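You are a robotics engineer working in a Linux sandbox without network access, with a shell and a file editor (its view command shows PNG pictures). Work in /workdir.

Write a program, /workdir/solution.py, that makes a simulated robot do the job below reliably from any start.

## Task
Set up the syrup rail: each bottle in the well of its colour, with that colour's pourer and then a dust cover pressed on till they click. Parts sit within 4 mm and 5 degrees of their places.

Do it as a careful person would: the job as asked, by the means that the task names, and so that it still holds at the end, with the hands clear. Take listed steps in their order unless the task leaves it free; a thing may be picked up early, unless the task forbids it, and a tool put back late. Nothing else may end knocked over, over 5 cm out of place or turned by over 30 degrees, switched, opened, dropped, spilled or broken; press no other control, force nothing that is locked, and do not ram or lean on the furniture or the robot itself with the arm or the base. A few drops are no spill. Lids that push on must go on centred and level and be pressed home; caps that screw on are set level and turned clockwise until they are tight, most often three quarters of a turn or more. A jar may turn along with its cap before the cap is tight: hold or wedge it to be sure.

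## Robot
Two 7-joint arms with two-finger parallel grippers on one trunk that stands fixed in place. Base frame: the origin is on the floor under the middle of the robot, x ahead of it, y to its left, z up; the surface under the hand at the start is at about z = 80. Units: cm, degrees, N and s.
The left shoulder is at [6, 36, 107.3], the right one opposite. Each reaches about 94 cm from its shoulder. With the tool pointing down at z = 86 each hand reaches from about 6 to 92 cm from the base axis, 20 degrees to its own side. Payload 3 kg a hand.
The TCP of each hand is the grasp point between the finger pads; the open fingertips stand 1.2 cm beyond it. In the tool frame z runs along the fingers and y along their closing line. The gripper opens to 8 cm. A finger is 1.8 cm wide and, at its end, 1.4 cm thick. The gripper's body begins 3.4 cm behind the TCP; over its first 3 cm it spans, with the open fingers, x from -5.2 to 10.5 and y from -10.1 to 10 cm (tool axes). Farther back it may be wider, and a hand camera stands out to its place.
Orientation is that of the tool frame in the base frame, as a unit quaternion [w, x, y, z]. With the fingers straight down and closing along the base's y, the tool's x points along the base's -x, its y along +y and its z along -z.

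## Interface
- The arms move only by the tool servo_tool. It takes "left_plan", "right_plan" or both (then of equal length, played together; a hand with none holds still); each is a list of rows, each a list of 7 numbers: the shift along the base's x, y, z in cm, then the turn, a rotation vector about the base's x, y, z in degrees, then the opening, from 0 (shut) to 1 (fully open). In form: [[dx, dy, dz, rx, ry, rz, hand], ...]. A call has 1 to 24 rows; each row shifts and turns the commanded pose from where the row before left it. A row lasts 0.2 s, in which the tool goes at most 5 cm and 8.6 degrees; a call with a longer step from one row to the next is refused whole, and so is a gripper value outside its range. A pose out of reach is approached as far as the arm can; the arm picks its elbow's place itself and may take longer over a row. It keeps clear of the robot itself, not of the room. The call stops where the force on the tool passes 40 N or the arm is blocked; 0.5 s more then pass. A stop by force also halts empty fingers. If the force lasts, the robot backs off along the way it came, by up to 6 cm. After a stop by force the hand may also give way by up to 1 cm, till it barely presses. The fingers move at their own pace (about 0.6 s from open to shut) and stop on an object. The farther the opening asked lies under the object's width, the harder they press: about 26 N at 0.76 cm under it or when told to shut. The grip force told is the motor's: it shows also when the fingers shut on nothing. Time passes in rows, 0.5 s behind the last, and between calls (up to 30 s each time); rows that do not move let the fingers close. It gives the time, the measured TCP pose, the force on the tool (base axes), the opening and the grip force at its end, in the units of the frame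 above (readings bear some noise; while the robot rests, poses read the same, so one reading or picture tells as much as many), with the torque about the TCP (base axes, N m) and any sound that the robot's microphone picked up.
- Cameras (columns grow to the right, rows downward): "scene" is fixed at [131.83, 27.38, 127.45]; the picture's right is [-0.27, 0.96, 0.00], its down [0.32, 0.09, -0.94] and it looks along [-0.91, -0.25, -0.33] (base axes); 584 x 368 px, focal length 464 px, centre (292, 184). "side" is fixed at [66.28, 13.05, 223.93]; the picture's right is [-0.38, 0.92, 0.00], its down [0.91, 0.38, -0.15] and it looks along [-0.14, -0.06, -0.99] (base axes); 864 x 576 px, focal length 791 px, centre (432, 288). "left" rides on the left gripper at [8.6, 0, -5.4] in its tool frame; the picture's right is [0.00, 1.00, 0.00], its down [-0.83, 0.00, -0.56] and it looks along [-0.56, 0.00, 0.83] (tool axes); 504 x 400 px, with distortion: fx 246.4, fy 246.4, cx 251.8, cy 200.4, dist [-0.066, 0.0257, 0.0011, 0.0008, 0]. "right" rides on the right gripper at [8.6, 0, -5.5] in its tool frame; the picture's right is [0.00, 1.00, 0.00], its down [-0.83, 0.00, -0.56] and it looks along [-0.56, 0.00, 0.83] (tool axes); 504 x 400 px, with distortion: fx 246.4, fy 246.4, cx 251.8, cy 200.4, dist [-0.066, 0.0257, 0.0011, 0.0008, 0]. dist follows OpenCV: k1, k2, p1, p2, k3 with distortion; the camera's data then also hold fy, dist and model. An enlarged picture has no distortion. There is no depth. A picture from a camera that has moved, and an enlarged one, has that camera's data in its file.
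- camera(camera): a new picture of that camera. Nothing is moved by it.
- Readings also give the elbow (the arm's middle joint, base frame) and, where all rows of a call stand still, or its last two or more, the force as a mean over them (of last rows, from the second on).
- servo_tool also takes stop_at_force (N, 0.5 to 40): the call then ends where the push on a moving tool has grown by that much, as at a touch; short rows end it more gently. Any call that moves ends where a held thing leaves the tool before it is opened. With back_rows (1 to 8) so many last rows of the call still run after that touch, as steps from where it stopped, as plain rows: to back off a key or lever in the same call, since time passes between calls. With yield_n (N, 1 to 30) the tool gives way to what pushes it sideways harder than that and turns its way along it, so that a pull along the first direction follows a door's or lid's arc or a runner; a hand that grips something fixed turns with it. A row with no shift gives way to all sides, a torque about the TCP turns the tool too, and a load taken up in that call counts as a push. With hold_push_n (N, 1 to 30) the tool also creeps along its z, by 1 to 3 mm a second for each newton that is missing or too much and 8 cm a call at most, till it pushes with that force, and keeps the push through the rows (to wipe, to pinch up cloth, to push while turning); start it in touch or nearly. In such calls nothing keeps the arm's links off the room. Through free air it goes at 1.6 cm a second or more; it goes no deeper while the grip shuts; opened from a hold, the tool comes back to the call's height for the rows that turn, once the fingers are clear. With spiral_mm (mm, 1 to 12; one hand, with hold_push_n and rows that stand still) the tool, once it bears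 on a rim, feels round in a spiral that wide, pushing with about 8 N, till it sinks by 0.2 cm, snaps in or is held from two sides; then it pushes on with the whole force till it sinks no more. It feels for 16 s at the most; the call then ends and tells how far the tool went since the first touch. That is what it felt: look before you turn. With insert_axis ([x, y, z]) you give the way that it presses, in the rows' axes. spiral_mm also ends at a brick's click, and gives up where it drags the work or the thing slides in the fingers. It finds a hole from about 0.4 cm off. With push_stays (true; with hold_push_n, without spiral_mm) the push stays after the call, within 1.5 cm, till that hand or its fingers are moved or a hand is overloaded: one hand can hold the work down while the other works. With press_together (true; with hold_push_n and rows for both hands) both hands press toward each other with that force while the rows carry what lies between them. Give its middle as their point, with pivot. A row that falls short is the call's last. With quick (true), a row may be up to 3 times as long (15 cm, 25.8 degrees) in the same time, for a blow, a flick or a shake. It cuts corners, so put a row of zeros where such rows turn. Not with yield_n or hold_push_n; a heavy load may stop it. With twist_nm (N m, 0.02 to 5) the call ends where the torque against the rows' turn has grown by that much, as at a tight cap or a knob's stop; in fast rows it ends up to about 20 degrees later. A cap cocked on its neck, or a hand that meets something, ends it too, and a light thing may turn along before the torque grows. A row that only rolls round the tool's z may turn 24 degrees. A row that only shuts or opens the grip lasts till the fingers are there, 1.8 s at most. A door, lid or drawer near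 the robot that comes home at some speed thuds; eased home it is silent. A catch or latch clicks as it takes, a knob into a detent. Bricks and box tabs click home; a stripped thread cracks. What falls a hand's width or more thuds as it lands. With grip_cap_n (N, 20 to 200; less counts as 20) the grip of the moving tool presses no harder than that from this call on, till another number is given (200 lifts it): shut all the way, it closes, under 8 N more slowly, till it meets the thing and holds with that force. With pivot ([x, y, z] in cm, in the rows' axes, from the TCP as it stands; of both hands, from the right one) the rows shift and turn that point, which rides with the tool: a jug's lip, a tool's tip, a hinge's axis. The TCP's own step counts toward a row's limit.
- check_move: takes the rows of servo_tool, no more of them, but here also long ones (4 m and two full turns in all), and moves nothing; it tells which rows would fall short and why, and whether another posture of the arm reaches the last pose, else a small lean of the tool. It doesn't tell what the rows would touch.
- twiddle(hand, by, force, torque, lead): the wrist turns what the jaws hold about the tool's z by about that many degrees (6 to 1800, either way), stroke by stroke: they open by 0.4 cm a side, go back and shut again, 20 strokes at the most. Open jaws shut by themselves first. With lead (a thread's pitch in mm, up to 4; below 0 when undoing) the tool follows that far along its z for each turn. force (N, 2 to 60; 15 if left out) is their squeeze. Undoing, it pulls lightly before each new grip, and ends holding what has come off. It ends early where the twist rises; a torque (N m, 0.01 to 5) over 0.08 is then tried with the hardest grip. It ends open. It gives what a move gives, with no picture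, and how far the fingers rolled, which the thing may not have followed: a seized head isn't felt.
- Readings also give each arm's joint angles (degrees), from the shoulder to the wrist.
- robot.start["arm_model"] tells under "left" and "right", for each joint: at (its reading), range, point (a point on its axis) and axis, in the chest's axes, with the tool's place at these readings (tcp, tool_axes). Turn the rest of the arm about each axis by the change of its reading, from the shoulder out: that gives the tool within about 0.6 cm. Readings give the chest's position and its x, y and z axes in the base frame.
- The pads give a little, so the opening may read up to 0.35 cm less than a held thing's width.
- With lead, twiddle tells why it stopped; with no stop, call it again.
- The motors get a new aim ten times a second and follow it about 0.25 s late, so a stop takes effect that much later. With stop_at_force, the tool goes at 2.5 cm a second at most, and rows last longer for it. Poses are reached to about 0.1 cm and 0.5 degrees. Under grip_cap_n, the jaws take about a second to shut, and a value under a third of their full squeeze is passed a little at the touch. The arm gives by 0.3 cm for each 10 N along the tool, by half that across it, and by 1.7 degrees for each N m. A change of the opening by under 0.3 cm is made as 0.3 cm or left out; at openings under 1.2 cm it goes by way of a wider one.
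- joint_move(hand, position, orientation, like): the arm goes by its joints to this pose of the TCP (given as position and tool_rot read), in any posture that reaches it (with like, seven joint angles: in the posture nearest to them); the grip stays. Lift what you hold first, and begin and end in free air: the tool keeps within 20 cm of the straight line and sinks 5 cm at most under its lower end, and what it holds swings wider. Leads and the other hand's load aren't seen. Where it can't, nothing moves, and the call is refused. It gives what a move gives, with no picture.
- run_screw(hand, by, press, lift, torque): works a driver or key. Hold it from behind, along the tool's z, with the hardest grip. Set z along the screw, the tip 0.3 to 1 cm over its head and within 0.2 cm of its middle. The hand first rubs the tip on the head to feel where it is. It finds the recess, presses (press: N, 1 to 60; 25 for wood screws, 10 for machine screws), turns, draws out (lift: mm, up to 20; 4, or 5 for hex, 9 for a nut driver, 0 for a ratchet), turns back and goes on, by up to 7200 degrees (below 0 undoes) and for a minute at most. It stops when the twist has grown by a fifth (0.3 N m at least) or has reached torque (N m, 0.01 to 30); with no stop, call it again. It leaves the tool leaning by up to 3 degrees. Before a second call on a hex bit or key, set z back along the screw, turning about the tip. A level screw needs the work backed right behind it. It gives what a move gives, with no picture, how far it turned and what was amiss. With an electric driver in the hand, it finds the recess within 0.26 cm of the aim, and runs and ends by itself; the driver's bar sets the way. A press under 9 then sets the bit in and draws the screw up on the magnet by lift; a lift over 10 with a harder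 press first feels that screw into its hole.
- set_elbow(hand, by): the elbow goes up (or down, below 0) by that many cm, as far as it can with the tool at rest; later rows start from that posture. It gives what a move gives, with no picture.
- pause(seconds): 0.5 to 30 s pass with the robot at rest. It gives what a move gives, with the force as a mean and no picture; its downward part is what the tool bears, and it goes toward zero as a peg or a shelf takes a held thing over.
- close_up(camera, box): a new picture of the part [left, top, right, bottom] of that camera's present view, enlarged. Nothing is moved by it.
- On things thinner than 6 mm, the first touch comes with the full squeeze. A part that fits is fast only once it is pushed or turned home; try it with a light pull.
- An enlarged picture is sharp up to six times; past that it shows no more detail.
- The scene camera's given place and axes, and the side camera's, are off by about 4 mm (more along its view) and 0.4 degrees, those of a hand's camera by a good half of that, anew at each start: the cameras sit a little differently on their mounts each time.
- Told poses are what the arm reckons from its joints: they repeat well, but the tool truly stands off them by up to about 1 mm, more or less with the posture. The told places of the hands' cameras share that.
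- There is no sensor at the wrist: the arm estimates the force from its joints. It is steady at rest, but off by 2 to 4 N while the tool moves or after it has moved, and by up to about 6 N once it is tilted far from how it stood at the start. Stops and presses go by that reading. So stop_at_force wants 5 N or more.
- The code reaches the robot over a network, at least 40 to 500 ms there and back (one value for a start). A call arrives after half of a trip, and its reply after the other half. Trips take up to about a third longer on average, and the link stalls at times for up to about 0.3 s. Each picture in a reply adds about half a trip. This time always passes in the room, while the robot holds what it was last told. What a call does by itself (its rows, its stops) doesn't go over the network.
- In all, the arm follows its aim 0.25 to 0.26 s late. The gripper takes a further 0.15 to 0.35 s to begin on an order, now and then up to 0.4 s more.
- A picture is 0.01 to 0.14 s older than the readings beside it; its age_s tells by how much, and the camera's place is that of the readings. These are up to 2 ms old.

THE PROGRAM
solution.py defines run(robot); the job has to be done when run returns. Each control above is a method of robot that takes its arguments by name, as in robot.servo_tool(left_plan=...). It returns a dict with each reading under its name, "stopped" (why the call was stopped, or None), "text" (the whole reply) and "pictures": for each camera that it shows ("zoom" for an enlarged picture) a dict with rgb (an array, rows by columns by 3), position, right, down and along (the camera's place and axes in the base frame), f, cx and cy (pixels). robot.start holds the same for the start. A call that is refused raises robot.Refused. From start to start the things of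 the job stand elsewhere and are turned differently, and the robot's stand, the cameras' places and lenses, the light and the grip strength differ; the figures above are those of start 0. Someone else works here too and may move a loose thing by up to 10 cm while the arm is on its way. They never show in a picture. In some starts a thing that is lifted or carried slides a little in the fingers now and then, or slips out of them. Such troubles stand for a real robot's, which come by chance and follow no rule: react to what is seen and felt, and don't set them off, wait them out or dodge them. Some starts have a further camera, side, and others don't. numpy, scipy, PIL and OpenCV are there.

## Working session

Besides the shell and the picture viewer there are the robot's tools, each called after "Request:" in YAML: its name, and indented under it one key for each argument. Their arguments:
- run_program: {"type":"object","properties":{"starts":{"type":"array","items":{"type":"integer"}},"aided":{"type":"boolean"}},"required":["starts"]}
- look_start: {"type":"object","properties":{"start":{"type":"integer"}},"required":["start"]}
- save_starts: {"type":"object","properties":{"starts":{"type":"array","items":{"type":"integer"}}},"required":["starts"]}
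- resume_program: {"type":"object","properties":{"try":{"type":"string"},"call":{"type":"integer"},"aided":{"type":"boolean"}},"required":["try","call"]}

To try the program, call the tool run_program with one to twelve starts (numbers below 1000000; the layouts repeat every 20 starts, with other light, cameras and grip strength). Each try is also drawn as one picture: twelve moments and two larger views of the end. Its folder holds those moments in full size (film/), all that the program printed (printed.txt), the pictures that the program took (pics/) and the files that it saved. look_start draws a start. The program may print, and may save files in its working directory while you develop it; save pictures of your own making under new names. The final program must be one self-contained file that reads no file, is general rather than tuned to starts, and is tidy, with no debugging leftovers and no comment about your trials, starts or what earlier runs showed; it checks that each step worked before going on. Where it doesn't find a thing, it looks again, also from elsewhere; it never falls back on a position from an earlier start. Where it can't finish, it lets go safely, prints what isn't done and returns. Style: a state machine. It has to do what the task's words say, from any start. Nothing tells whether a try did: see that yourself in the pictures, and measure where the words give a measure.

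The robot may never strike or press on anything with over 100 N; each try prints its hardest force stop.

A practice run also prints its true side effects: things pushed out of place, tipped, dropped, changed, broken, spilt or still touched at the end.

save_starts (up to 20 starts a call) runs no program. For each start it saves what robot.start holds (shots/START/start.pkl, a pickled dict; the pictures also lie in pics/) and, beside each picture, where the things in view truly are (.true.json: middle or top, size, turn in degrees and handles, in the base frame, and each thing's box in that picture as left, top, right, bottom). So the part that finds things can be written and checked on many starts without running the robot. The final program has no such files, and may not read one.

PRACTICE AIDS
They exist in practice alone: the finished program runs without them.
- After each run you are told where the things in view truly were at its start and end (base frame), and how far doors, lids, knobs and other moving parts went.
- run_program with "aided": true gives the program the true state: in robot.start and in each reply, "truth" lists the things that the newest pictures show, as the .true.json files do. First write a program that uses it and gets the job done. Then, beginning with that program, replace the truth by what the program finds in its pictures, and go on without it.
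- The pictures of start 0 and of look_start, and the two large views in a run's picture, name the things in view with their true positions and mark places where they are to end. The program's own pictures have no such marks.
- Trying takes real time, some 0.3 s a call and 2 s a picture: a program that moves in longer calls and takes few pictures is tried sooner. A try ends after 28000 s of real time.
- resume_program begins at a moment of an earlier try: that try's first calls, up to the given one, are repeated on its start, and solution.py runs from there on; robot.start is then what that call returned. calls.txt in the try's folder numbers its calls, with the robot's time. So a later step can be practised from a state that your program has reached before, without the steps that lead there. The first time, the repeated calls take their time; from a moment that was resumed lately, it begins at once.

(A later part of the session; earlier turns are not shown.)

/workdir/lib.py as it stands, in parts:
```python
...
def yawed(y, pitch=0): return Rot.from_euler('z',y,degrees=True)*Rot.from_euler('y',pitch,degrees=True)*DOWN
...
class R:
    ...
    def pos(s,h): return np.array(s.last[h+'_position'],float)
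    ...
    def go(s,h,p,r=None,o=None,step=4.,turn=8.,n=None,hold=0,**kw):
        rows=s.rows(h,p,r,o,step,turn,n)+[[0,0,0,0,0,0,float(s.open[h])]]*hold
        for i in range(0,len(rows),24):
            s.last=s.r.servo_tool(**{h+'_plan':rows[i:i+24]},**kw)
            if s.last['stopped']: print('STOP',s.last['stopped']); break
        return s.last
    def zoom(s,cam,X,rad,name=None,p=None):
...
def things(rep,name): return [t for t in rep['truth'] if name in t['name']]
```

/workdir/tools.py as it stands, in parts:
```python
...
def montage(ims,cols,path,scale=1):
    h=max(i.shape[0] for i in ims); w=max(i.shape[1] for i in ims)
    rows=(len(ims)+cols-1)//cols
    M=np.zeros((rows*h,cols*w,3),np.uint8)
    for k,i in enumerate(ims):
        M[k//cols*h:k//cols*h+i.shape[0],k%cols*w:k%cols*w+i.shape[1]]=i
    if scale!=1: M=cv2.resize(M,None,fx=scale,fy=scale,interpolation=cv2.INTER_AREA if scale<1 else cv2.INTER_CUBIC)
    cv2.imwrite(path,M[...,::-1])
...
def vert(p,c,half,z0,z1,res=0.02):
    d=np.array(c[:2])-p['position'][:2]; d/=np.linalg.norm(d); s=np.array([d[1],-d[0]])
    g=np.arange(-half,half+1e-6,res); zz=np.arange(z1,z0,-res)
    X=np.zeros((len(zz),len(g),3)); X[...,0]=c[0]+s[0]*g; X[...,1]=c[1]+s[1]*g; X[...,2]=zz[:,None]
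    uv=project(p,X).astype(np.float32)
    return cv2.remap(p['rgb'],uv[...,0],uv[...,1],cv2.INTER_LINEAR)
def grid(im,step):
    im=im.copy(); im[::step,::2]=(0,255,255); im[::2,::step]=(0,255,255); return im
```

View /workdir/v/z.png

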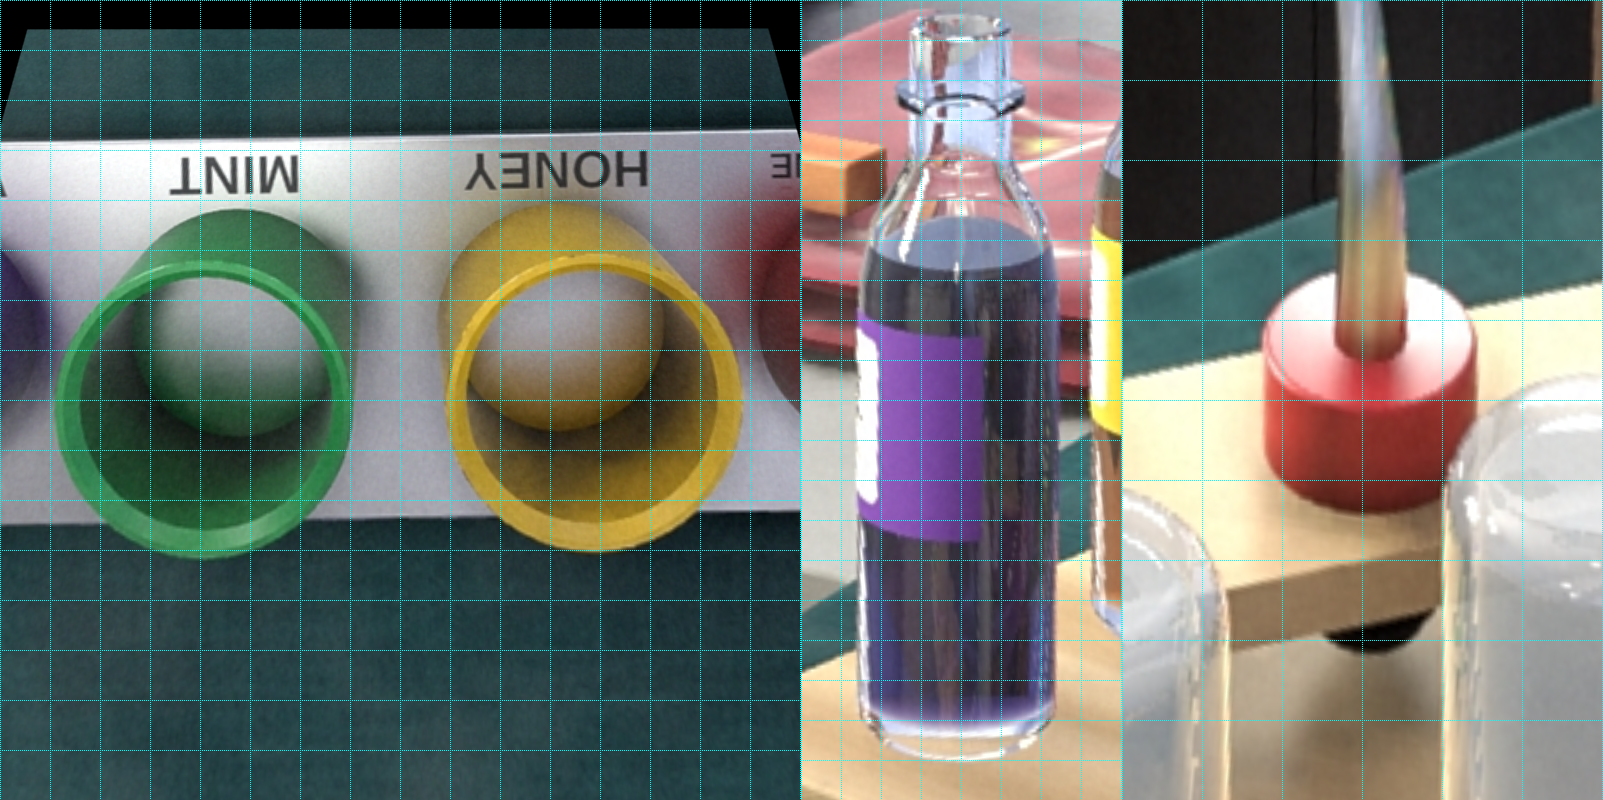

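```bash
cd /workdir; cat >> lib.py <<'E'
def brief(tag,rep,h):
    extra={k:v for k,v in rep.items() if not k.startswith(('left_','right_','chest','left joints','right joints')) and k not in('text','truth','pictures','t')}
    print(tag,'t',rep['t'],rep[h+'_position'],'F',rep[h+'_ft_force'],'T',rep[h+'_wrist_torque'],'gap',rep[h+'_finger_gap'],rep[h+'_gripper_force'],extra)
E
cat > e2.py <<'E'
def show(r,cam,*names):
    rep=r.r.camera(camera=cam)
    for t in rep['truth']:
        if any(n in t['name'] for n in names): print('    ',t)
    return rep['pictures'][cam]
def run(robot):
    r=R(robot); st=robot.start
    P=np.array(things(st,'red pourer')[0]['centre']); py=things(st,'red pourer')[0]['yaw']+90
    C=np.array(things(st,'cover')[0]['centre'])
    B=np.array(things(st,'grenadine')[0]['centre'])
    rail=things(st,'syrup rail')[0]; a=np.radians(rail['yaw'])
    W=np.array(rail['centre'])-11.7*np.array([np.cos(a),np.sin(a),0])
    h='left'
    r.go(h,[B[0],B[1],106],yawed(0),.7)
    r.go(h,[B[0],B[1],98.1],step=2,hold=1); brief('at',r.last,h)
    r.go(h,r.pos(h),o=0,hold=2); brief('grip',r.last,h)
    r.go(h,[B[0],B[1],103.5],step=1.5,hold=3); brief('lift',r.last,h)
    p=show(r,h,'grenadine')
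    r.go(h,[W[0],W[1],103.5],step=2,hold=3); brief('over',r.last,h)
    p=show(r,h,'grenadine'); r.zoom(h,[W[0],W[1],86],6,'z1',p)
    r.zoom('scene',[W[0],W[1],95],14,'z2')
    r.go(h,[W[0],W[1],97],step=.5,stop_at_force=8); brief('down',r.last,h)
    p=show(r,h,'grenadine','rail')
    r.go(h,r.pos(h),o=.7,hold=2); brief('open',r.last,h)
    r.go(h,r.pos(h)+[0,0,10]); 
    p=show(r,h,'grenadine','rail')
    r.go(h,[50,30,112])
    h='right'
    r.go(h,[P[0],P[1],96],yawed(py),.4)
    r.go(h,[P[0],P[1],86.2],step=2,hold=1,stop_at_force=8); brief('at',r.last,h)
    r.go(h,r.pos(h),o=0,hold=2); brief('grip',r.last,h)
    p=show(r,h,'red pourer'); r.zoom(h,r.pos(h)-[0,0,2],3.5,'z3',p)
    r.go(h,[P[0],P[1],96],step=1.5,hold=3); brief('lift',r.last,h)
    p=show(r,h,'red pourer'); r.zoom(h,r.pos(h)-[0,0,2],3.5,'z4',p)
    r.zoom('scene',r.pos(h),7,'z5')
    r.go(h,[P[0],P[1],105])
    r.go(h,[W[0],W[1],104],yawed(0),step=3,hold=3); brief('over',r.last,h)
    p=show(r,h,'red pourer','grenadine'); r.zoom(h,r.pos(h)-[0,0,4],4,'z6',p)
    r.zoom('scene',r.pos(h)-[0,0,3],7,'z7')
    for k in range(3):
        r.go(h,[W[0],W[1],99.5],step=.3,stop_at_force=8+k*8); brief('down',r.last,h); print(r.last['text'][:300])
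        p=show(r,h,'red pourer','grenadine')
    r.zoom('scene',r.pos(h)-[0,0,3],7,'z8')
    r.go(h,r.pos(h),o=.5,hold=2); brief('open',r.last,h)
    r.go(h,r.pos(h)+[0,0,8]); 
    p=show(r,h,'red pourer','grenadine')
    r.go(h,[C[0],C[1],108],yawed(py),.8)
    r.go(h,[C[0],C[1],87],step=2,hold=1); brief('at',r.last,h)
    r.go(h,r.pos(h),o=0,hold=2); brief('grip',r.last,h)
    r.go(h,[C[0],C[1],112],step=2,hold=3); brief('lift',r.last,h)
    r.go(h,[W[0],W[1],112],yawed(0),step=3,hold=3); brief('over',r.last,h)
    p=show(r,h,'cover','red pourer'); r.zoom(h,r.pos(h)-[0,0,4],5,'z9',p)
    r.go(h,[W[0],W[1],106],step=1,stop_at_force=8); brief('down',r.last,h)
    for k in range(3):
        r.go(h,[W[0],W[1],101],step=.3,stop_at_force=8+k*8); brief('down',r.last,h); print(r.last['text'][:300])
        p=show(r,h,'cover')
    r.go(h,r.pos(h),o=.8,hold=2); brief('open',r.last,h)
    r.go(h,r.pos(h)+[0,0,8]); 
    p=show(r,h,'cover','red pourer','grenadine')
    r.zoom('scene',[W[0],W[1],99],7,'za')
E
sed -i "s/        print('zoom',name.*/        pass/" lib.py
cat lib.py e2.py > solution.py
```

```text
(no output)
```

Request:
run_program:
  starts: [11]
  aided: true

```text
start 11: the program ran to its end; ended at 87 s after 64 calls; force stops 1, the hardest at 60 N; side effects: none; picture: runs/004_start11/film.png
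truly, at the start (base frame, cm): syrup rail middle [65.7, 8.6, 82.3], turned -89.0 degrees; grenadine syrup bottle middle [59.4, 33.4, 89.6], turned -94.0 degrees; honey syrup bottle middle [52.5, 44.1, 89.6], turned -114.0 degrees; mint syrup bottle middle [61.3, 42.2, 89.6], turned -97.0 degrees; violet syrup bottle middle [50.6, 35.3, 89.6], turned -106.0 degrees; red pourer middle [51.4, -26.4, 85.3], turned -103.0 degrees; clear dust cover middle [62.4, -16.6, 84.9], turned -103.0 degrees; yellow pourer middle [54.1, -14.7, 85.3], turned -103.0 degrees; clear dust cover middle [61.0, -22.4, 84.9], turned -103.0 degrees; green pourer middle [50.0, -32.2, 85.3], turned -103.0 degrees; clear dust cover middle [59.7, -28.3, 84.9], turned -103.0 degrees; purple pourer middle [52.7, -20.5, 85.3], turned -103.0 degrees; clear dust cover middle [58.3, -34.1, 84.9], turned -103.0 degrees; pourer board middle [56.5, -24.4, 81.7], turned -103.0 degrees; shot glass middle [73.0, -38.0, 83.0], turned -90.0 degrees; syrup bottle board middle [56.0, 38.7, 80.4], turned -102.0 degrees
truly, at the end (base frame, cm): syrup rail middle [65.7, 8.6, 82.3], turned -89.0 degrees; grenadine syrup bottle middle [65.5, 20.5, 89.5], turned -101.0 degrees; honey syrup bottle middle [52.5, 44.1, 89.6], turned -114.0 degrees; mint syrup bottle middle [61.3, 42.2, 89.6], turned -97.0 degrees; violet syrup bottle middle [50.6, 35.3, 89.6], turned -106.0 degrees; red pourer middle [55.6, 13.2, 81.3], turned -44.0 degrees; clear dust cover middle [64.6, 16.3, 88.6], turned -93.0 degrees; yellow pourer middle [54.1, -14.7, 85.3], turned -103.0 degrees; clear dust cover middle [61.0, -22.4, 84.9], turned -103.0 degrees; green pourer middle [50.0, -32.2, 85.3], turned -103.0 degrees; clear dust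 cover middle [59.7, -28.3, 84.9], turned -103.0 degrees; purple pourer middle [52.7, -20.5, 85.3], turned -103.0 degrees; clear dust cover middle [58.3, -34.1, 84.9], turned -103.0 degrees; syrup bottle board middle [56.0, 38.7, 80.4], turned -102.0 degrees; bottle cap middle [71.5, 46.4, 91.6], turned -80.0 degrees; green liqueur bottle middle [90.1, 33.6, 96.7], turned -102.0 degrees
 [80.9, 89.0]}
     {'name': 'clear dust cover', 'centre': [59.7, -28.3, 84.9], 'size': [3.4, 3.4, 8.1], 'yaw': -103.0, 'tilt': 0, 'foot_top_z': [80.9, 89.0]}
     {'name': 'clear dust cover', 'centre': [58.3, -34.1, 84.9], 'size': [3.4, 3.4, 8.1], 'yaw': -103.0, 'tilt': 0, 'foot_top_z': [80.9, 89.0]}
down t 83.2 [64.7, 16.19, 105.47] F [-0.8, -0.7, 2.1] T [0.0, 0.0, 0.03] gap 3.12 31.0 {'stopped': None, 'right hand out of reach, approached as far as the arm can': 'row 1 (row 1: the arm would meet the other arm; short by 0.4 cm and 0.0 degrees)', 'stops so far': '2, the hardest at 60 N'}
t: 83.2
left_position: [50.14, 30.01, 112.0]
left_tool_rot: [0.001, 0.0, 1.0, 0.001]
left_ft_force: [2.1, 0.3, -0.7]
left_wrist_torque: [-0.21, 0.42, 0.01]
left_finger_gap: 5.6
left_gripper_force: 0.1
left_joint angles: [9.8, -19.7, -1.8, 132.3, -0.8, 67.3, 8.4]
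left_elbow: [3.21, 36.8, 139.8]
right
     {'name': 'clear dust cover', 'centre': [64.6, 16.2, 100.4], 'size': [3.4, 3.4, 8.1], 'yaw': -93.0, 'tilt': 1, 'foot_top_z': [96.3, 104.4]}
     {'name': 'clear dust cover', 'centre': [61.0, -22.4, 84.9], 'size': [3.4, 3.4, 8.1], 'yaw': -103.0, 'tilt': 0, 'foot_top_z': [80.9, 89.0]}
     {'name': 'clear dust cover', 'centre': [59.7, -28.3, 84.9], 'size': [3.4, 3.4, 8.1], 'yaw': -103.0, 'tilt': 0, 'foot_top_z': [80.9, 89.0]}
     {'name': 'clear dust cover', 'centre': [58.3, -34.1, 84.9], 'size': [3.4, 3.4, 8.1], 'yaw': -103.0, 'tilt': 0, 'foot_top_z': [80.9, 89.0]}
open t 85.1 [64.7, 16.19, 105.48] F [-0.8, -0.7, 2.3] T [-0.02, -0.01, 0.02] gap 6.44 0.0 {'stopped': None, 'heard': 'thud', 'stops so far': '2, the hardest at 60 N'}
     {'name': 'grenadine syrup bottle', 'centre': [65.5, 20.5, 89.5], 'size': [5.0, 5.0, 17.5], 'yaw': -101.0, 'tilt': 0, 'foot_top_z': [80.8, 98.3]}
     {'name': 'red pourer', 'centre': [55.6, 13.2, 81.3], 'size': [2.7, 2.7, 7.9], 'yaw': -44.0, 'tilt': 92, 'foot_top_z': [79.3, 83.3]}
     {'name': 'clear dust cover', 'centre': [64.6, 16.3, 88.6], 'size': [3.4, 3.4, 8.1], 'yaw': -93.0, 'tilt': 0, 'foot_top_z': [84.6, 92.7]}
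     {'name': 'clear dust cover', 'centre': [61.0, -22.4, 84.9], 'size': [3.4, 3.4, 8.1], 'yaw': -103.0, 'tilt': 0, 'foot_top_z': [80.9, 89.0]}
     {'name': 'clear dust cover', 'centre': [59.7, -28.3, 84.9], 'size': [3.4, 3.4, 8.1], 'yaw': -103.0, 'tilt': 0, 'foot_top_z': [80.9, 89.0]}
     {'name': 'clear dust cover', 'centre': [58.3, -34.1, 84.9], 'size': [3.4, 3.4, 8.1], 'yaw': -103.0, 'tilt': 0, 'foot_top_z': [80.9, 89.0]}
```

```bash
cd /workdir; grep -v -E "^(left_|right_|t:|right$)" runs/004_start11/printed.txt | grep -v "84.9" | cut -c1-330 | sed "s/'size': \[[^]]*\], //"; python3 -c "
from tools import *
import glob
fs=sorted(glob.glob('runs/004_start11/z*.png'))
montage([cv2.imread(f)[...,::-1] for f in fs],4,'v/z.png',.85)
"
```

```text
at t 3.5 [59.41, 33.44, 98.04] F [2.9, 0.5, -0.2] T [-0.18, 0.44, -0.04] gap 5.6 0.1 {'stopped': None}
grip t 5.4 [59.4, 33.43, 98.04] F [2.9, 0.2, -0.4] T [-0.14, 0.43, -0.04] gap 2.52 31.0 {'stopped': None}
lift t 7.4 [59.39, 33.44, 103.51] F [1.5, -0.1, -5.9] T [-0.2, 0.22, -0.12] gap 2.52 30.9 {'stopped': None}
     {'name': 'grenadine syrup bottle', 'centre': [59.4, 33.4, 95.1], 'yaw': -94.0, 'tilt': 0, 'foot_top_z': [86.4, 103.9]}
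over t 10.5 [65.53, 20.3, 103.53] F [2.5, 0.3, -4.6] T [-0.1, 0.43, -0.14] gap 2.52 31.3 {'stopped': None}
     {'name': 'grenadine syrup bottle', 'centre': [65.5, 20.3, 95.0], 'yaw': -99.0, 'tilt': 0, 'foot_top_z': [86.2, 103.8]}
STOP stopped in row 14 (left hand): the force on the tool changed by as much as was asked; the commanded pose now lies on the row's line, as far along as the tool got
down t 15.1 [65.55, 20.38, 98.09] F [2.5, 0.9, -4.4] T [-0.04, 0.37, -0.04] gap 2.52 31.3 {'stopped': "stopped in row 14 (left hand): the force on the tool changed by as much as was asked; the commanded pose now lies on the row's line, as far along as the tool got", 'stopped in row 14 (left hand)': "the force on the tool changed
     {'name': 'syrup rail', 'centre': [65.7, 8.6, 82.3], 'yaw': -89.0, 'tilt': 0, 'foot_top_z': [80.0, 84.6]}
     {'name': 'grenadine syrup bottle', 'centre': [65.5, 20.4, 89.6], 'yaw': -100.0, 'tilt': 1, 'foot_top_z': [80.8, 98.4]}
open t 17.0 [65.45, 20.31, 98.07] F [2.4, -0.6, -1.6] T [-0.05, 0.45, -0.11] gap 5.6 0.0 {'stopped': None}
     {'name': 'syrup rail', 'centre': [65.7, 8.6, 82.3], 'yaw': -89.0, 'tilt': 0, 'foot_top_z': [80.0, 84.6]}
     {'name': 'grenadine syrup bottle', 'centre': [65.5, 20.5, 89.5], 'yaw': -101.0, 'tilt': 0, 'foot_top_z': [80.8, 98.3]}
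at t 27.3 [51.36, -26.36, 86.2] F [-1.1, 0.5, 2.3] T [-0.15, -0.04, 0.15] gap 3.2 0.1 {'stopped': None}
grip t 29.0 [51.36, -26.36, 86.2] F [-1.1, 0.5, 2.3] T [-0.15, -0.05, 0.16] gap 0.8 31.5 {'stopped': None}
     {'name': 'red pourer', 'centre': [51.4, -26.5, 85.3], 'yaw': -103.0, 'tilt': 0, 'foot_top_z': [81.3, 89.2]}
lift t 32.1 [51.46, -26.43, 95.98] F [-1.7, 2.2, 2.0] T [-0.25, -0.17, -0.07] gap 0.52 31.0 {'stopped': None}
     {'name': 'red pourer', 'centre': [51.3, -26.4, 91.1], 'yaw': -101.0, 'tilt': 0, 'foot_top_z': [87.2, 95.1]}
over t 38.2 [63.9, 15.32, 104.17] F [-2.0, 2.0, 0.7] T [-0.27, -0.28, 0.06] gap 0.48 31.3 {'stopped': None, 'right hand out of reach, approached as far as the arm can': 'row 16 (row 16: the arm would meet the other arm; short by 2.4 cm and 1.0 degrees)'}
     {'name': 'grenadine syrup bottle', 'centre': [65.5, 20.5, 89.5], 'yaw': -101.0, 'tilt': 0, 'foot_top_z': [80.8, 98.3]}
     {'name': 'red pourer', 'centre': [63.6, 15.2, 99.1], 'yaw': -89.0, 'tilt': 4, 'foot_top_z': [95.1, 103.2]}
down t 42.8 [64.41, 16.67, 102.77] F [-1.7, 0.8, 2.2] T [-0.21, -0.29, 0.13] gap 0.48 30.9 {'stopped': None, 'right hand out of reach, approached as far as the arm can': 'row 8 (row 8: the arm would meet the other arm; short by 0.3 cm and 0.0 degrees)'}
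ri
     {'name': 'grenadine syrup bottle', 'centre': [65.5, 20.5, 89.5], 'yaw': -101.0, 'tilt': 0, 'foot_top_z': [80.8, 98.3]}
     {'name': 'red pourer', 'centre': [64.1, 16.7, 97.8], 'yaw': -89.0, 'tilt': 5, 'foot_top_z': [93.8, 101.9]}
down t 47.0 [64.41, 16.67, 102.78] F [-1.7, 0.9, 2.2] T [-0.22, -0.29, 0.13] gap 0.48 31.1 {'stopped': None}
ri
     {'name': 'grenadine syrup bottle', 'centre': [65.5, 20.5, 89.5], 'yaw': -101.0, 'tilt': 0, 'foot_top_z': [80.8, 98.3]}
     {'name': 'red pourer', 'centre': [64.1, 16.7, 97.8], 'yaw': -89.0, 'tilt': 5, 'foot_top_z': [93.8, 101.9]}
down t 51.3 [64.41, 16.67, 102.78] F [-1.7, 0.9, 2.2] T [-0.22, -0.29, 0.13] gap 0.48 31.7 {'stopped': None}
ri
     {'name': 'grenadine syrup bottle', 'centre': [65.5, 20.5, 89.5], 'yaw': -101.0, 'tilt': 0, 'foot_top_z': [80.8, 98.3]}
     {'name': 'red pourer', 'centre': [64.1, 16.7, 97.8], 'yaw': -89.0, 'tilt': 5, 'foot_top_z': [93.8, 101.9]}
open t 53.6 [64.37, 16.71, 102.76] F [-1.5, -0.3, 3.1] T [-0.06, -0.23, 0.15] gap 4.0 0.1 {'stopped': None, 'heard': 'thud'}
STOP stopped in row 1 (right hand): the arm was blocked; the commanded pose is now the measured one
     {'name': 'grenadine syrup bottle', 'centre': [65.5, 20.5, 89.5], 'yaw': -101.0, 'tilt': 0, 'foot_top_z': [80.8, 98.3]}
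     {'name': 'red pourer', 'centre': [55.6, 13.2, 81.3], 'yaw': -44.0, 'tilt': 92, 'foot_top_z': [79.3, 83.3]}
STOP stopped in row 12 (right hand): the force on the tool passed its limit at 60 N (the readings are from after the stop); the commanded pose is now the measured one
at t 62.0 [62.65, -16.39, 90.14] F [-0.8, -0.3, 1.9] T [-0.09, -0.09, -0.07] gap 6.4 0.0 {'stopped': 'stopped in row 12 (right hand): the force on the tool passed its limit at 60 N (the readings are from after the stop); the commanded pose is now the measured one', 'stops so far': '2, the hardest at 60 N', 'stopped in row 12 (ri
grip t 63.7 [62.62, -16.41, 90.14] F [-1.3, 1.1, 0.7] T [-0.26, -0.13, 0.02] gap 3.12 31.3 {'stopped': None, 'stops so far': '2, the hardest at 60 N'}
lift t 67.1 [62.41, -16.62, 112.04] F [-1.1, 0.3, 1.1] T [0.01, -0.12, -0.11] gap 3.12 30.8 {'stopped': None, 'stops so far': '2, the hardest at 60 N'}
over t 70.2 [64.83, 12.17, 112.02] F [-0.6, 1.4, 2.5] T [-0.26, 0.01, -0.03] gap 3.12 31.1 {'stopped': None, 'right hand out of reach, approached as far as the arm can': 'row 11 (row 11: the arm is stretched; short by 2.5 cm and 1.0 degrees)', 'stops so far': '2, the hardest at 60 N'}
     {'name': 'red pourer', 'centre': [55.6, 13.2, 81.3], 'yaw': -44.0, 'tilt': 92, 'foot_top_z': [79.3, 83.3]}
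     {'name': 'clear dust cover', 'centre': [64.6, 12.2, 106.9], 'yaw': -93.0, 'tilt': 1, 'foot_top_z': [102.9, 111.0]}
down t 72.0 [64.79, 12.76, 111.48] F [0.1, 1.7, 0.6] T [-0.36, -0.08, 0.0] gap 3.12 31.2 {'stopped': None, 'right hand out of reach, approached as far as the arm can': 'row 2 (row 2: the arm is stretched; short by 1.0 cm and 0.0 degrees)', 'stops so far': '2, the hardest at 60 N'}
down t 77.7 [64.78, 15.4, 107.08] F [-1.5, 1.8, 1.2] T [-0.25, -0.23, 0.08] gap 3.12 30.7 {'stopped': None, 'right hand out of reach, approached as far as the arm can': 'row 9 (row 9: the arm is stretched; short by 0.4 cm and 0.0 degrees)', 'stops so far': '2, the hardest at 60 N'}
     {'name': 'clear dust cover', 'centre': [64.6, 15.4, 101.9], 'yaw': -93.0, 'tilt': 1, 'foot_top_z': [97.9, 106.0]}
down t 82.1 [64.74, 16.2, 105.5] F [-1.1, -1.0, 1.6] T [0.02, 0.0, 0.03] gap 3.12 30.3 {'stopped': None, 'stops so far': '2, the hardest at 60 N'}
righ
     {'name': 'clear dust cover', 'centre': [64.6, 16.2, 100.4], 'yaw': -93.0, 'tilt': 1, 'foot_top_z': [96.3, 104.5]}
down t 83.2 [64.7, 16.19, 105.47] F [-0.8, -0.7, 2.1] T [0.0, 0.0, 0.03] gap 3.12 31.0 {'stopped': None, 'right hand out of reach, approached as far as the arm can': 'row 1 (row 1: the arm would meet the other arm; short by 0.4 cm and 0.0 degrees)', 'stops so far': '2, the hardest at 60 N'}
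     {'name': 'clear dust cover', 'centre': [64.6, 16.2, 100.4], 'yaw': -93.0, 'tilt': 1, 'foot_top_z': [96.3, 104.4]}
open t 85.1 [64.7, 16.19, 105.48] F [-0.8, -0.7, 2.3] T [-0.02, -0.01, 0.02] gap 6.44 0.0 {'stopped': None, 'heard': 'thud', 'stops so far': '2, the hardest at 60 N'}
     {'name': 'grenadine syrup bottle', 'centre': [65.5, 20.5, 89.5], 'yaw': -101.0, 'tilt': 0, 'foot_top_z': [80.8, 98.3]}
     {'name': 'red pourer', 'centre': [55.6, 13.2, 81.3], 'yaw': -44.0, 'tilt': 92, 'foot_top_z': [79.3, 83.3]}
     {'name': 'clear dust cover', 'centre': [64.6, 16.3, 88.6], 'yaw': -93.0, 'tilt': 0, 'foot_top_z': [84.6, 92.7]}
```

View /workdir/v/z.png

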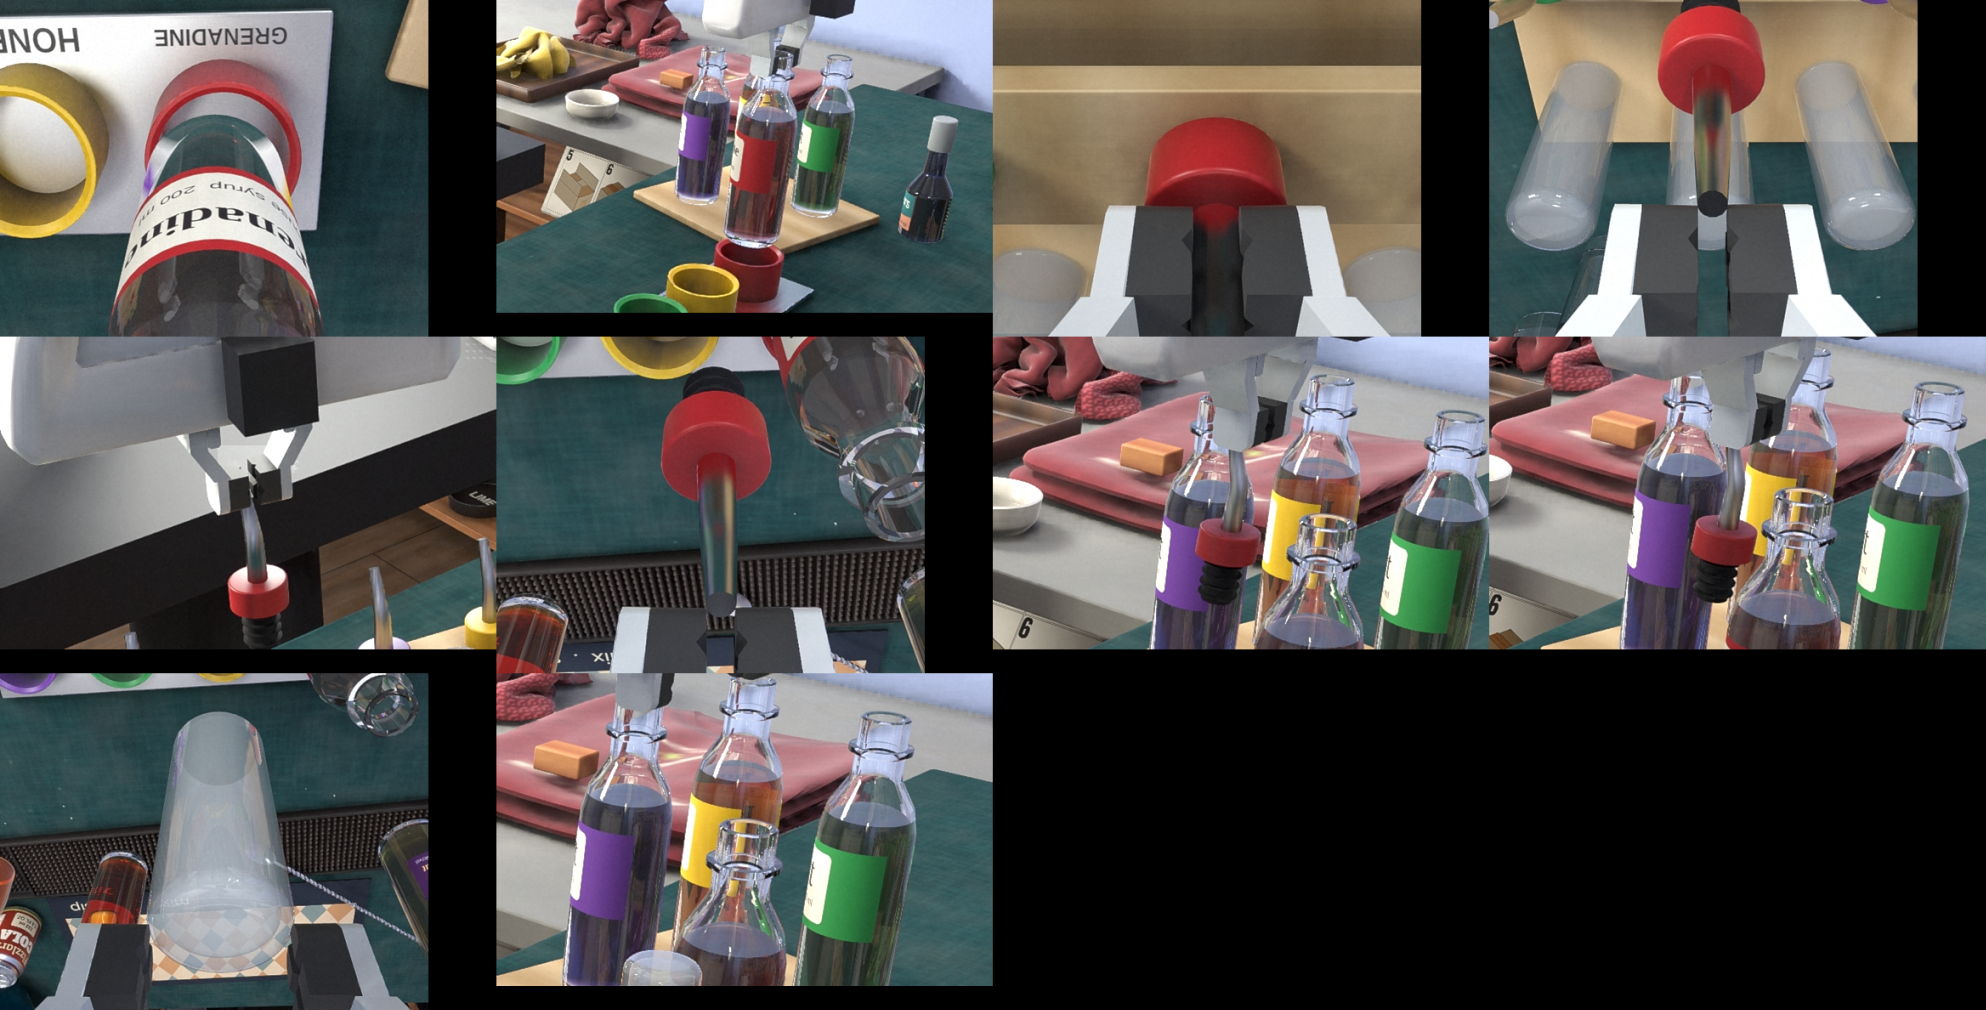

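```bash
cd /workdir; cat > e3.py <<'E'
def run(robot):
    r=R(robot); st=robot.start
    r.go('left',[50,35,115]); 
    p=st['pictures']['scene']
    for k,y in enumerate([0,90,180]):
        r.go('right',[52,-30,112],yawed(y*.999),o=.5,hold=2)
        print(r.last['right_joint angles'])
        r.zoom('scene',[52,-30,121],14,'z%d'%k)
        pickle.dump({k:v for k,v in r.last.items()},open('r%d.pkl'%k,'wb'))
        r.zoom('scene',[52,-30,115],7,'zz%d'%k)
E
cat lib.py e3.py > solution.py
```

```text
(no output)
```

Request:
run_program:
  starts: [12]

```text
start 12: the program ran to its end; ended at 11 s after 16 calls; force stops 0; side effects: none; picture: runs/005_start12/film.png
truly, at the start (base frame, cm): syrup rail middle [63.7, 6.1, 82.3], turned -107.0 degrees; grenadine syrup bottle middle [60.4, 33.3, 89.6], turned -70.0 degrees; honey syrup bottle middle [49.7, 40.3, 89.6], turned -90.0 degrees; mint syrup bottle middle [58.5, 42.1, 89.6], turned -73.0 degrees; violet syrup bottle middle [51.5, 31.5, 89.6], turned -82.0 degrees; red pourer middle [54.4, -33.9, 85.3], turned -75.0 degrees; clear dust cover middle [59.4, -20.1, 84.9], turned -75.0 degrees; yellow pourer middle [51.2, -22.4, 85.3], turned -75.0 degrees; clear dust cover middle [61.0, -25.9, 84.9], turned -75.0 degrees; green pourer middle [56.0, -39.7, 85.3], turned -75.0 degrees; clear dust cover middle [62.6, -31.7, 84.9], turned -75.0 degrees; purple pourer middle [52.8, -28.1, 85.3], turned -75.0 degrees; clear dust cover middle [64.2, -37.5, 84.9], turned -75.0 degrees; syrup bottle board middle [55.0, 36.8, 80.4], turned -78.0 degrees; bottle cap middle [71.5, 46.4, 91.6], turned -80.0 degrees; bottle cap middle [90.1, 33.5, 111.2], turned -102.0 degrees
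truly, at the end (base frame, cm): syrup rail middle [63.7, 6.1, 82.3], turned -107.0 degrees; grenadine syrup bottle middle [60.4, 33.3, 89.6], turned -70.0 degrees; honey syrup bottle middle [49.7, 40.3, 89.6], turned -90.0 degrees; mint syrup bottle middle [58.5, 42.1, 89.6], turned -73.0 degrees; violet syrup bottle middle [51.5, 31.5, 89.6], turned -82.0 degrees; red pourer middle [54.4, -33.9, 85.3], turned -75.0 degrees; clear dust cover middle [59.4, -20.1, 84.9], turned -75.0 degrees; yellow pourer middle [51.2, -22.4, 85.3], turned -75.0 degrees; clear dust cover middle [61.0, -25.9, 84.9], turned -75.0 degrees; green pourer middle [56.0, -39.7, 85.3], turned -75.0 degrees; clear dust cover middle [62.6, -31.7, 84.9], turned -75.0 degrees; purple pourer middle [52.8, -28.1, 85.3], turned -75.0 degrees; clear dust cover middle [64.2, -37.5, 84.9], turned -75.0 degrees; pourer board middle [58.0, -29.8, 81.7], turned -75.0 degrees; bottle cap middle [71.5, 46.4, 91.6], turned -80.0 degrees; syrup bottle board middle [55.0, 36.8, 80.4], turned -78.0 degrees
[3.7, -16.4, 3.4, 129.1, 1.1, 67.4, 6.5]
[14.2, -16.6, -6.2, 129.2, -1.8, 67.3, -80.9]
[25.0, -17.2, -16.1, 129.2, -4.9, 67.4, -168.5]
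```

```bash
cd /workdir; python3 -c "
from tools import *
L=lambda n: pickle.load(open('runs/005_start12/'+n+'.pkl','rb'))
ims=[grid(vert(L('z%d'%k),[52,-30],14,108,136,0.05),40) for k in range(3)]
ims2=[grid(vert(L('zz%d'%k),[52,-30],7,108,122,0.025),40) for k in range(3)]
montage(ims+ims2,3,'v/z.png')
"
```

```text
(no output)
```

View /workdir/v/z.png

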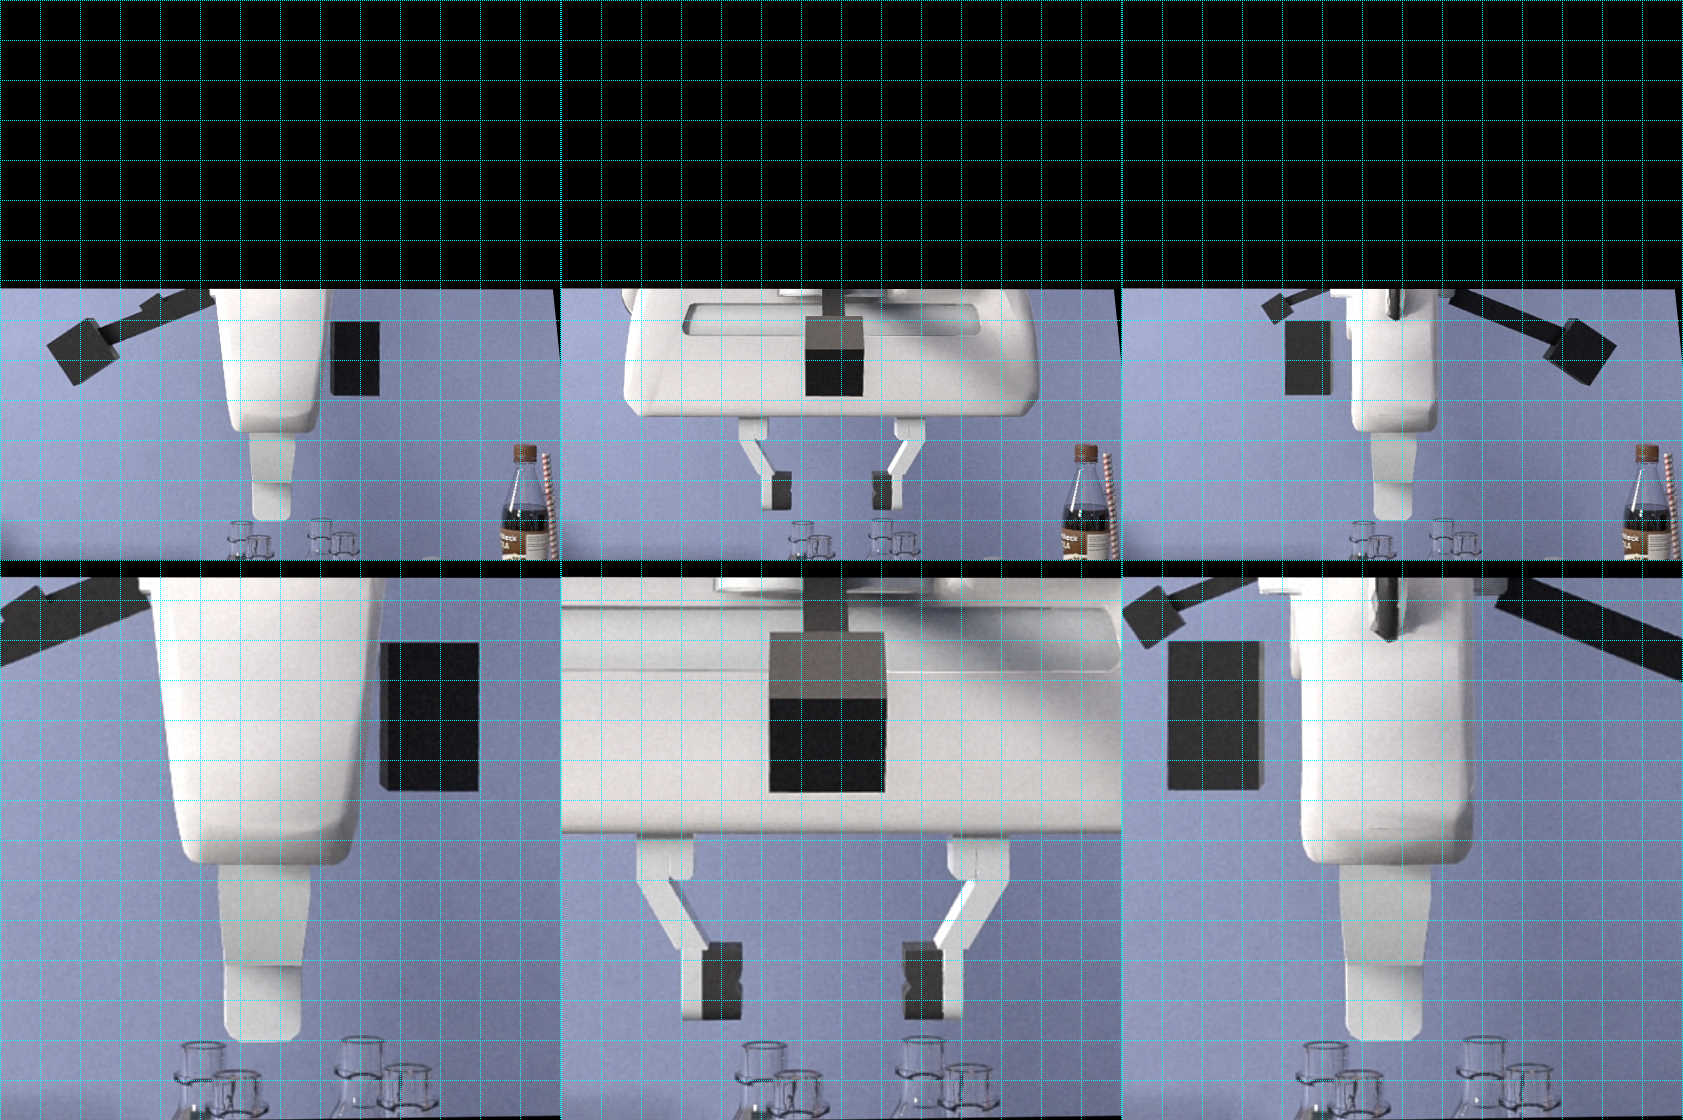

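```bash
cd /workdir
cat > e4.py <<'E'
SH={'left':np.array([6,36,107.3]),'right':np.array([6,-36,107.3])}
def att(psi,th): return Rot.from_euler('z',psi,degrees=True)*Rot.from_euler('y',-th,degrees=True)*Rot.from_euler('x',180,degrees=True)
def tcp_for(axis_xy,zcorner,psi,th):
    c=att(psi,th).apply([-.9,0,1.2])
    return np.array([axis_xy[0],axis_xy[1],zcorner])-c
def az(h,p): d=np.array(p[:2])-SH[h][:2]; return np.degrees(np.arctan2(d[1],d[0]))
def near(rep,name,p):
    L=things(rep,name)
    return min(L,key=lambda t:np.linalg.norm(np.array(t['centre'][:2])-p[:2])) if L else None
def st_(t): return None if t is None else (t['centre'],t['yaw'],t['tilt'],t['foot_top_z'])
def b2(tag,rep,h):
    print(tag,rep['t'],rep[h+'_position'],'F',rep[h+'_ft_force'],'gap',rep[h+'_finger_gap'],rep[h+'_gripper_force'],(rep['stopped'] or '')[:90],rep.get('heard',''),[v for k,v in rep.items() if 'reach' in k])
def look(r,h,name,p,tag):
    rep=r.r.camera(camera=h); t=near(rep,name,p); print('    ',tag,name,st_(t)); return rep,t
def run(robot):
    r=R(robot); st=robot.start
    rail=things(st,'syrup rail')[0]; a=np.radians(rail['yaw'])
    W=[np.array(rail['centre'])+k*7.8*np.array([np.cos(a),np.sin(a),0]) for k in(-1.5,-.5,.5,1.5)]
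    for h,p in(('left',[52,25,114]),('right',[52,-30,114])):
        r.go(h,p,yawed(90)); r.go(h,p,att(0,0)); r.go(h,p,att(0,40)); print(r.last[h+'_joint angles'])
    h='left'; th=40
    for k,name in((3,'violet'),(0,'grenadine'),(1,'honey'),(2,'mint')):
        B=np.array(things(st,name+' syrup')[0]['centre']); psi=az(h,B)
        r.go(h,tcp_for(B,106,psi,th),att(psi,th),.6,hold=1); print(r.last[h+'_joint angles'])
        rep,t=look(r,h,name,B,'before'); B=np.array(t['centre'])
        r.go(h,tcp_for(B,101,psi,th),step=2)
        r.go(h,tcp_for(B,97.0,psi,th),step=1,hold=1,stop_at_force=10); b2('at',r.last,h)
        r.go(h,r.pos(h),o=0,hold=2); b2('grip',r.last,h)
        rep,t=look(r,h,name,B,'gripped')
        r.go(h,r.pos(h)+[0,0,19],step=2,hold=2); b2('lift',r.last,h)
        rep,t=look(r,h,name,B,'lifted')
        psi=az(h,W[k])
        r.go(h,tcp_for(W[k],116,psi,th),att(psi,th),step=2)
        r.go(h,tcp_for(W[k],101.5,psi,th),att(psi,th),step=2,hold=2); b2('over',r.last,h); print(r.last[h+'_joint angles'])
        rep,t=look(r,h,name,W[k],'over'); print('      well',W[k].round(2))
        r.go(h,r.pos(h)-[0,0,6],step=.5,stop_at_force=8); b2('down',r.last,h)
        r.go(h,r.pos(h),o=.55,hold=2); b2('open',r.last,h)
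        r.go(h,r.pos(h)+[0,0,8])
        rep,t=look(r,h,name,W[k],'placed')
    r.go(h,[45,50,115],att(10,40))
    h='right'
    for k,name,bn in((0,'red','grenadine'),(1,'yellow','honey'),(2,'green','mint'),(3,'purple','violet')):
        th=50
        t=things(st,name+' pourer')[0]; P=np.array(t['centre']); psi=t['yaw']+90
        r.go(h,[P[0]-2,P[1],108],att(psi,th),.55)
        r.go(h,tcp_for(P,92,psi,th),hold=1); b2('hover',r.last,h); print(r.last[h+'_joint angles'])
        rep,t=look(r,h,name+' pourer',P,'before'); P=np.array(t['centre'])
        r.go(h,tcp_for(P,83.6,psi,th)+att(psi,0).apply([-2,0,-3]),step=2)
        r.go(h,tcp_for(P,83.6,psi,th),step=.5,hold=1,stop_at_force=10); b2('at',r.last,h); print(r.last[h+'_joint angles'])
        r.go(h,r.pos(h),o=0,hold=2); b2('grip',r.last,h)
        rep,t=look(r,h,name+' pourer',P,'gripped')
        r.go(h,r.pos(h)+[0,0,1],step=.5,hold=2); b2('lift',r.last,h)
        r.go(h,r.pos(h)+[0,0,3],step=1,hold=2); b2('lift',r.last,h)
        rep,t=look(r,h,name+' pourer',P,'lifted')
        if k==0: r.zoom(h,r.pos(h),3,'z1',rep['pictures'][h]); r.zoom('scene',r.pos(h),6,'z2')
        r.go(h,[P[0],P[1],109],step=3)
        psi=az(h,W[k])*.8
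        r.go(h,tcp_for(W[k],107,psi,th),att(psi,th),step=3,hold=1); print(r.last[h+'_joint angles'])
        rep,t=look(r,h,name+' pourer',W[k],'over'); b=near(rep,bn,W[k]); print('      bottle',st_(b))
        d=np.array(b['centre'])-t['centre']; d[2]=b['foot_top_z'][1]+.5-t['foot_top_z'][0]
        r.go(h,r.pos(h)+d,step=1.5,hold=2); b2('above',r.last,h)
        if k==0: r.zoom(h,r.pos(h),3,'z3'); r.zoom('scene',r.pos(h),6,'z4')
        z=r.pos(h)-[0,0,3.6]
        for f in (6,15,30):
            r.go(h,z,step=.2,stop_at_force=f); b2('down',r.last,h)
            if 'heard' in r.last: break
        rep,t=look(r,h,name+' pourer',W[k],'pressed')
        r.go(h,r.pos(h),o=.55,hold=2); b2('open',r.last,h)
        r.go(h,r.pos(h)+att(psi,0).apply([-2,0,-3]),step=1.5)
        r.go(h,r.pos(h)+[0,0,8])
        rep,t=look(r,h,name+' pourer',W[k],'placed')
    covers=things(st,'cover')
    for k,name in enumerate(('red','yellow','green','purple')):
        th=40
        t=covers[k]; C=np.array(t['centre']); psi=t['yaw']+90
        r.go(h,[C[0]-2,C[1],112],att(psi,th),.6)
        r.go(h,tcp_for(C,94,psi,th),hold=1); b2('hover',r.last,h)
        rep,t=look(r,h,'cover',C,'before'); C=np.array(t['centre'])
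        r.go(h,tcp_for(C,86.6,psi,th),step=1,hold=1,stop_at_force=10); b2('at',r.last,h)
        r.go(h,r.pos(h),o=0,hold=2); b2('grip',r.last,h)
        r.go(h,r.pos(h)+[0,0,4],step=1,hold=2); b2('lift',r.last,h)
        rep,t=look(r,h,'cover',C,'lifted')
        r.go(h,[C[0],C[1],113.5],step=3)
        psi=az(h,W[k])*.8
        r.go(h,tcp_for(W[k],112,psi,th),att(psi,th),step=3,hold=1); b2('over',r.last,h)
        rep,t=look(r,h,'cover',W[k],'over'); b=near(rep,name+' pourer',W[k]); print('      pourer',st_(b))
        d=np.array(b['centre'])-t['centre']; d[2]=0
        r.go(h,r.pos(h)+d,step=1.5,hold=1)
        d=[0,0,100.3-t['foot_top_z'][0]]
        r.go(h,r.pos(h)+d,step=1,stop_at_force=8); b2('above',r.last,h)
        z=r.pos(h)-[0,0,4.8]
        for f in (6,15,30):
            r.go(h,z,step=.2,stop_at_force=f); b2('down',r.last,h)
            if 'heard' in r.last: break
        r.go(h,r.pos(h),o=.6,hold=2); b2('open',r.last,h)
        r.go(h,r.pos(h)+[0,0,8])
        rep,t=look(r,h,'cover',W[k],'placed')
    r.zoom('scene',[*rail['centre'][:2],98],15,'z5')
E
sed -i "s/print('STOP',s.last\['stopped'\]); break/break/" lib.py
cat lib.py e4.py > solution.py
```

```text
(no output)
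```

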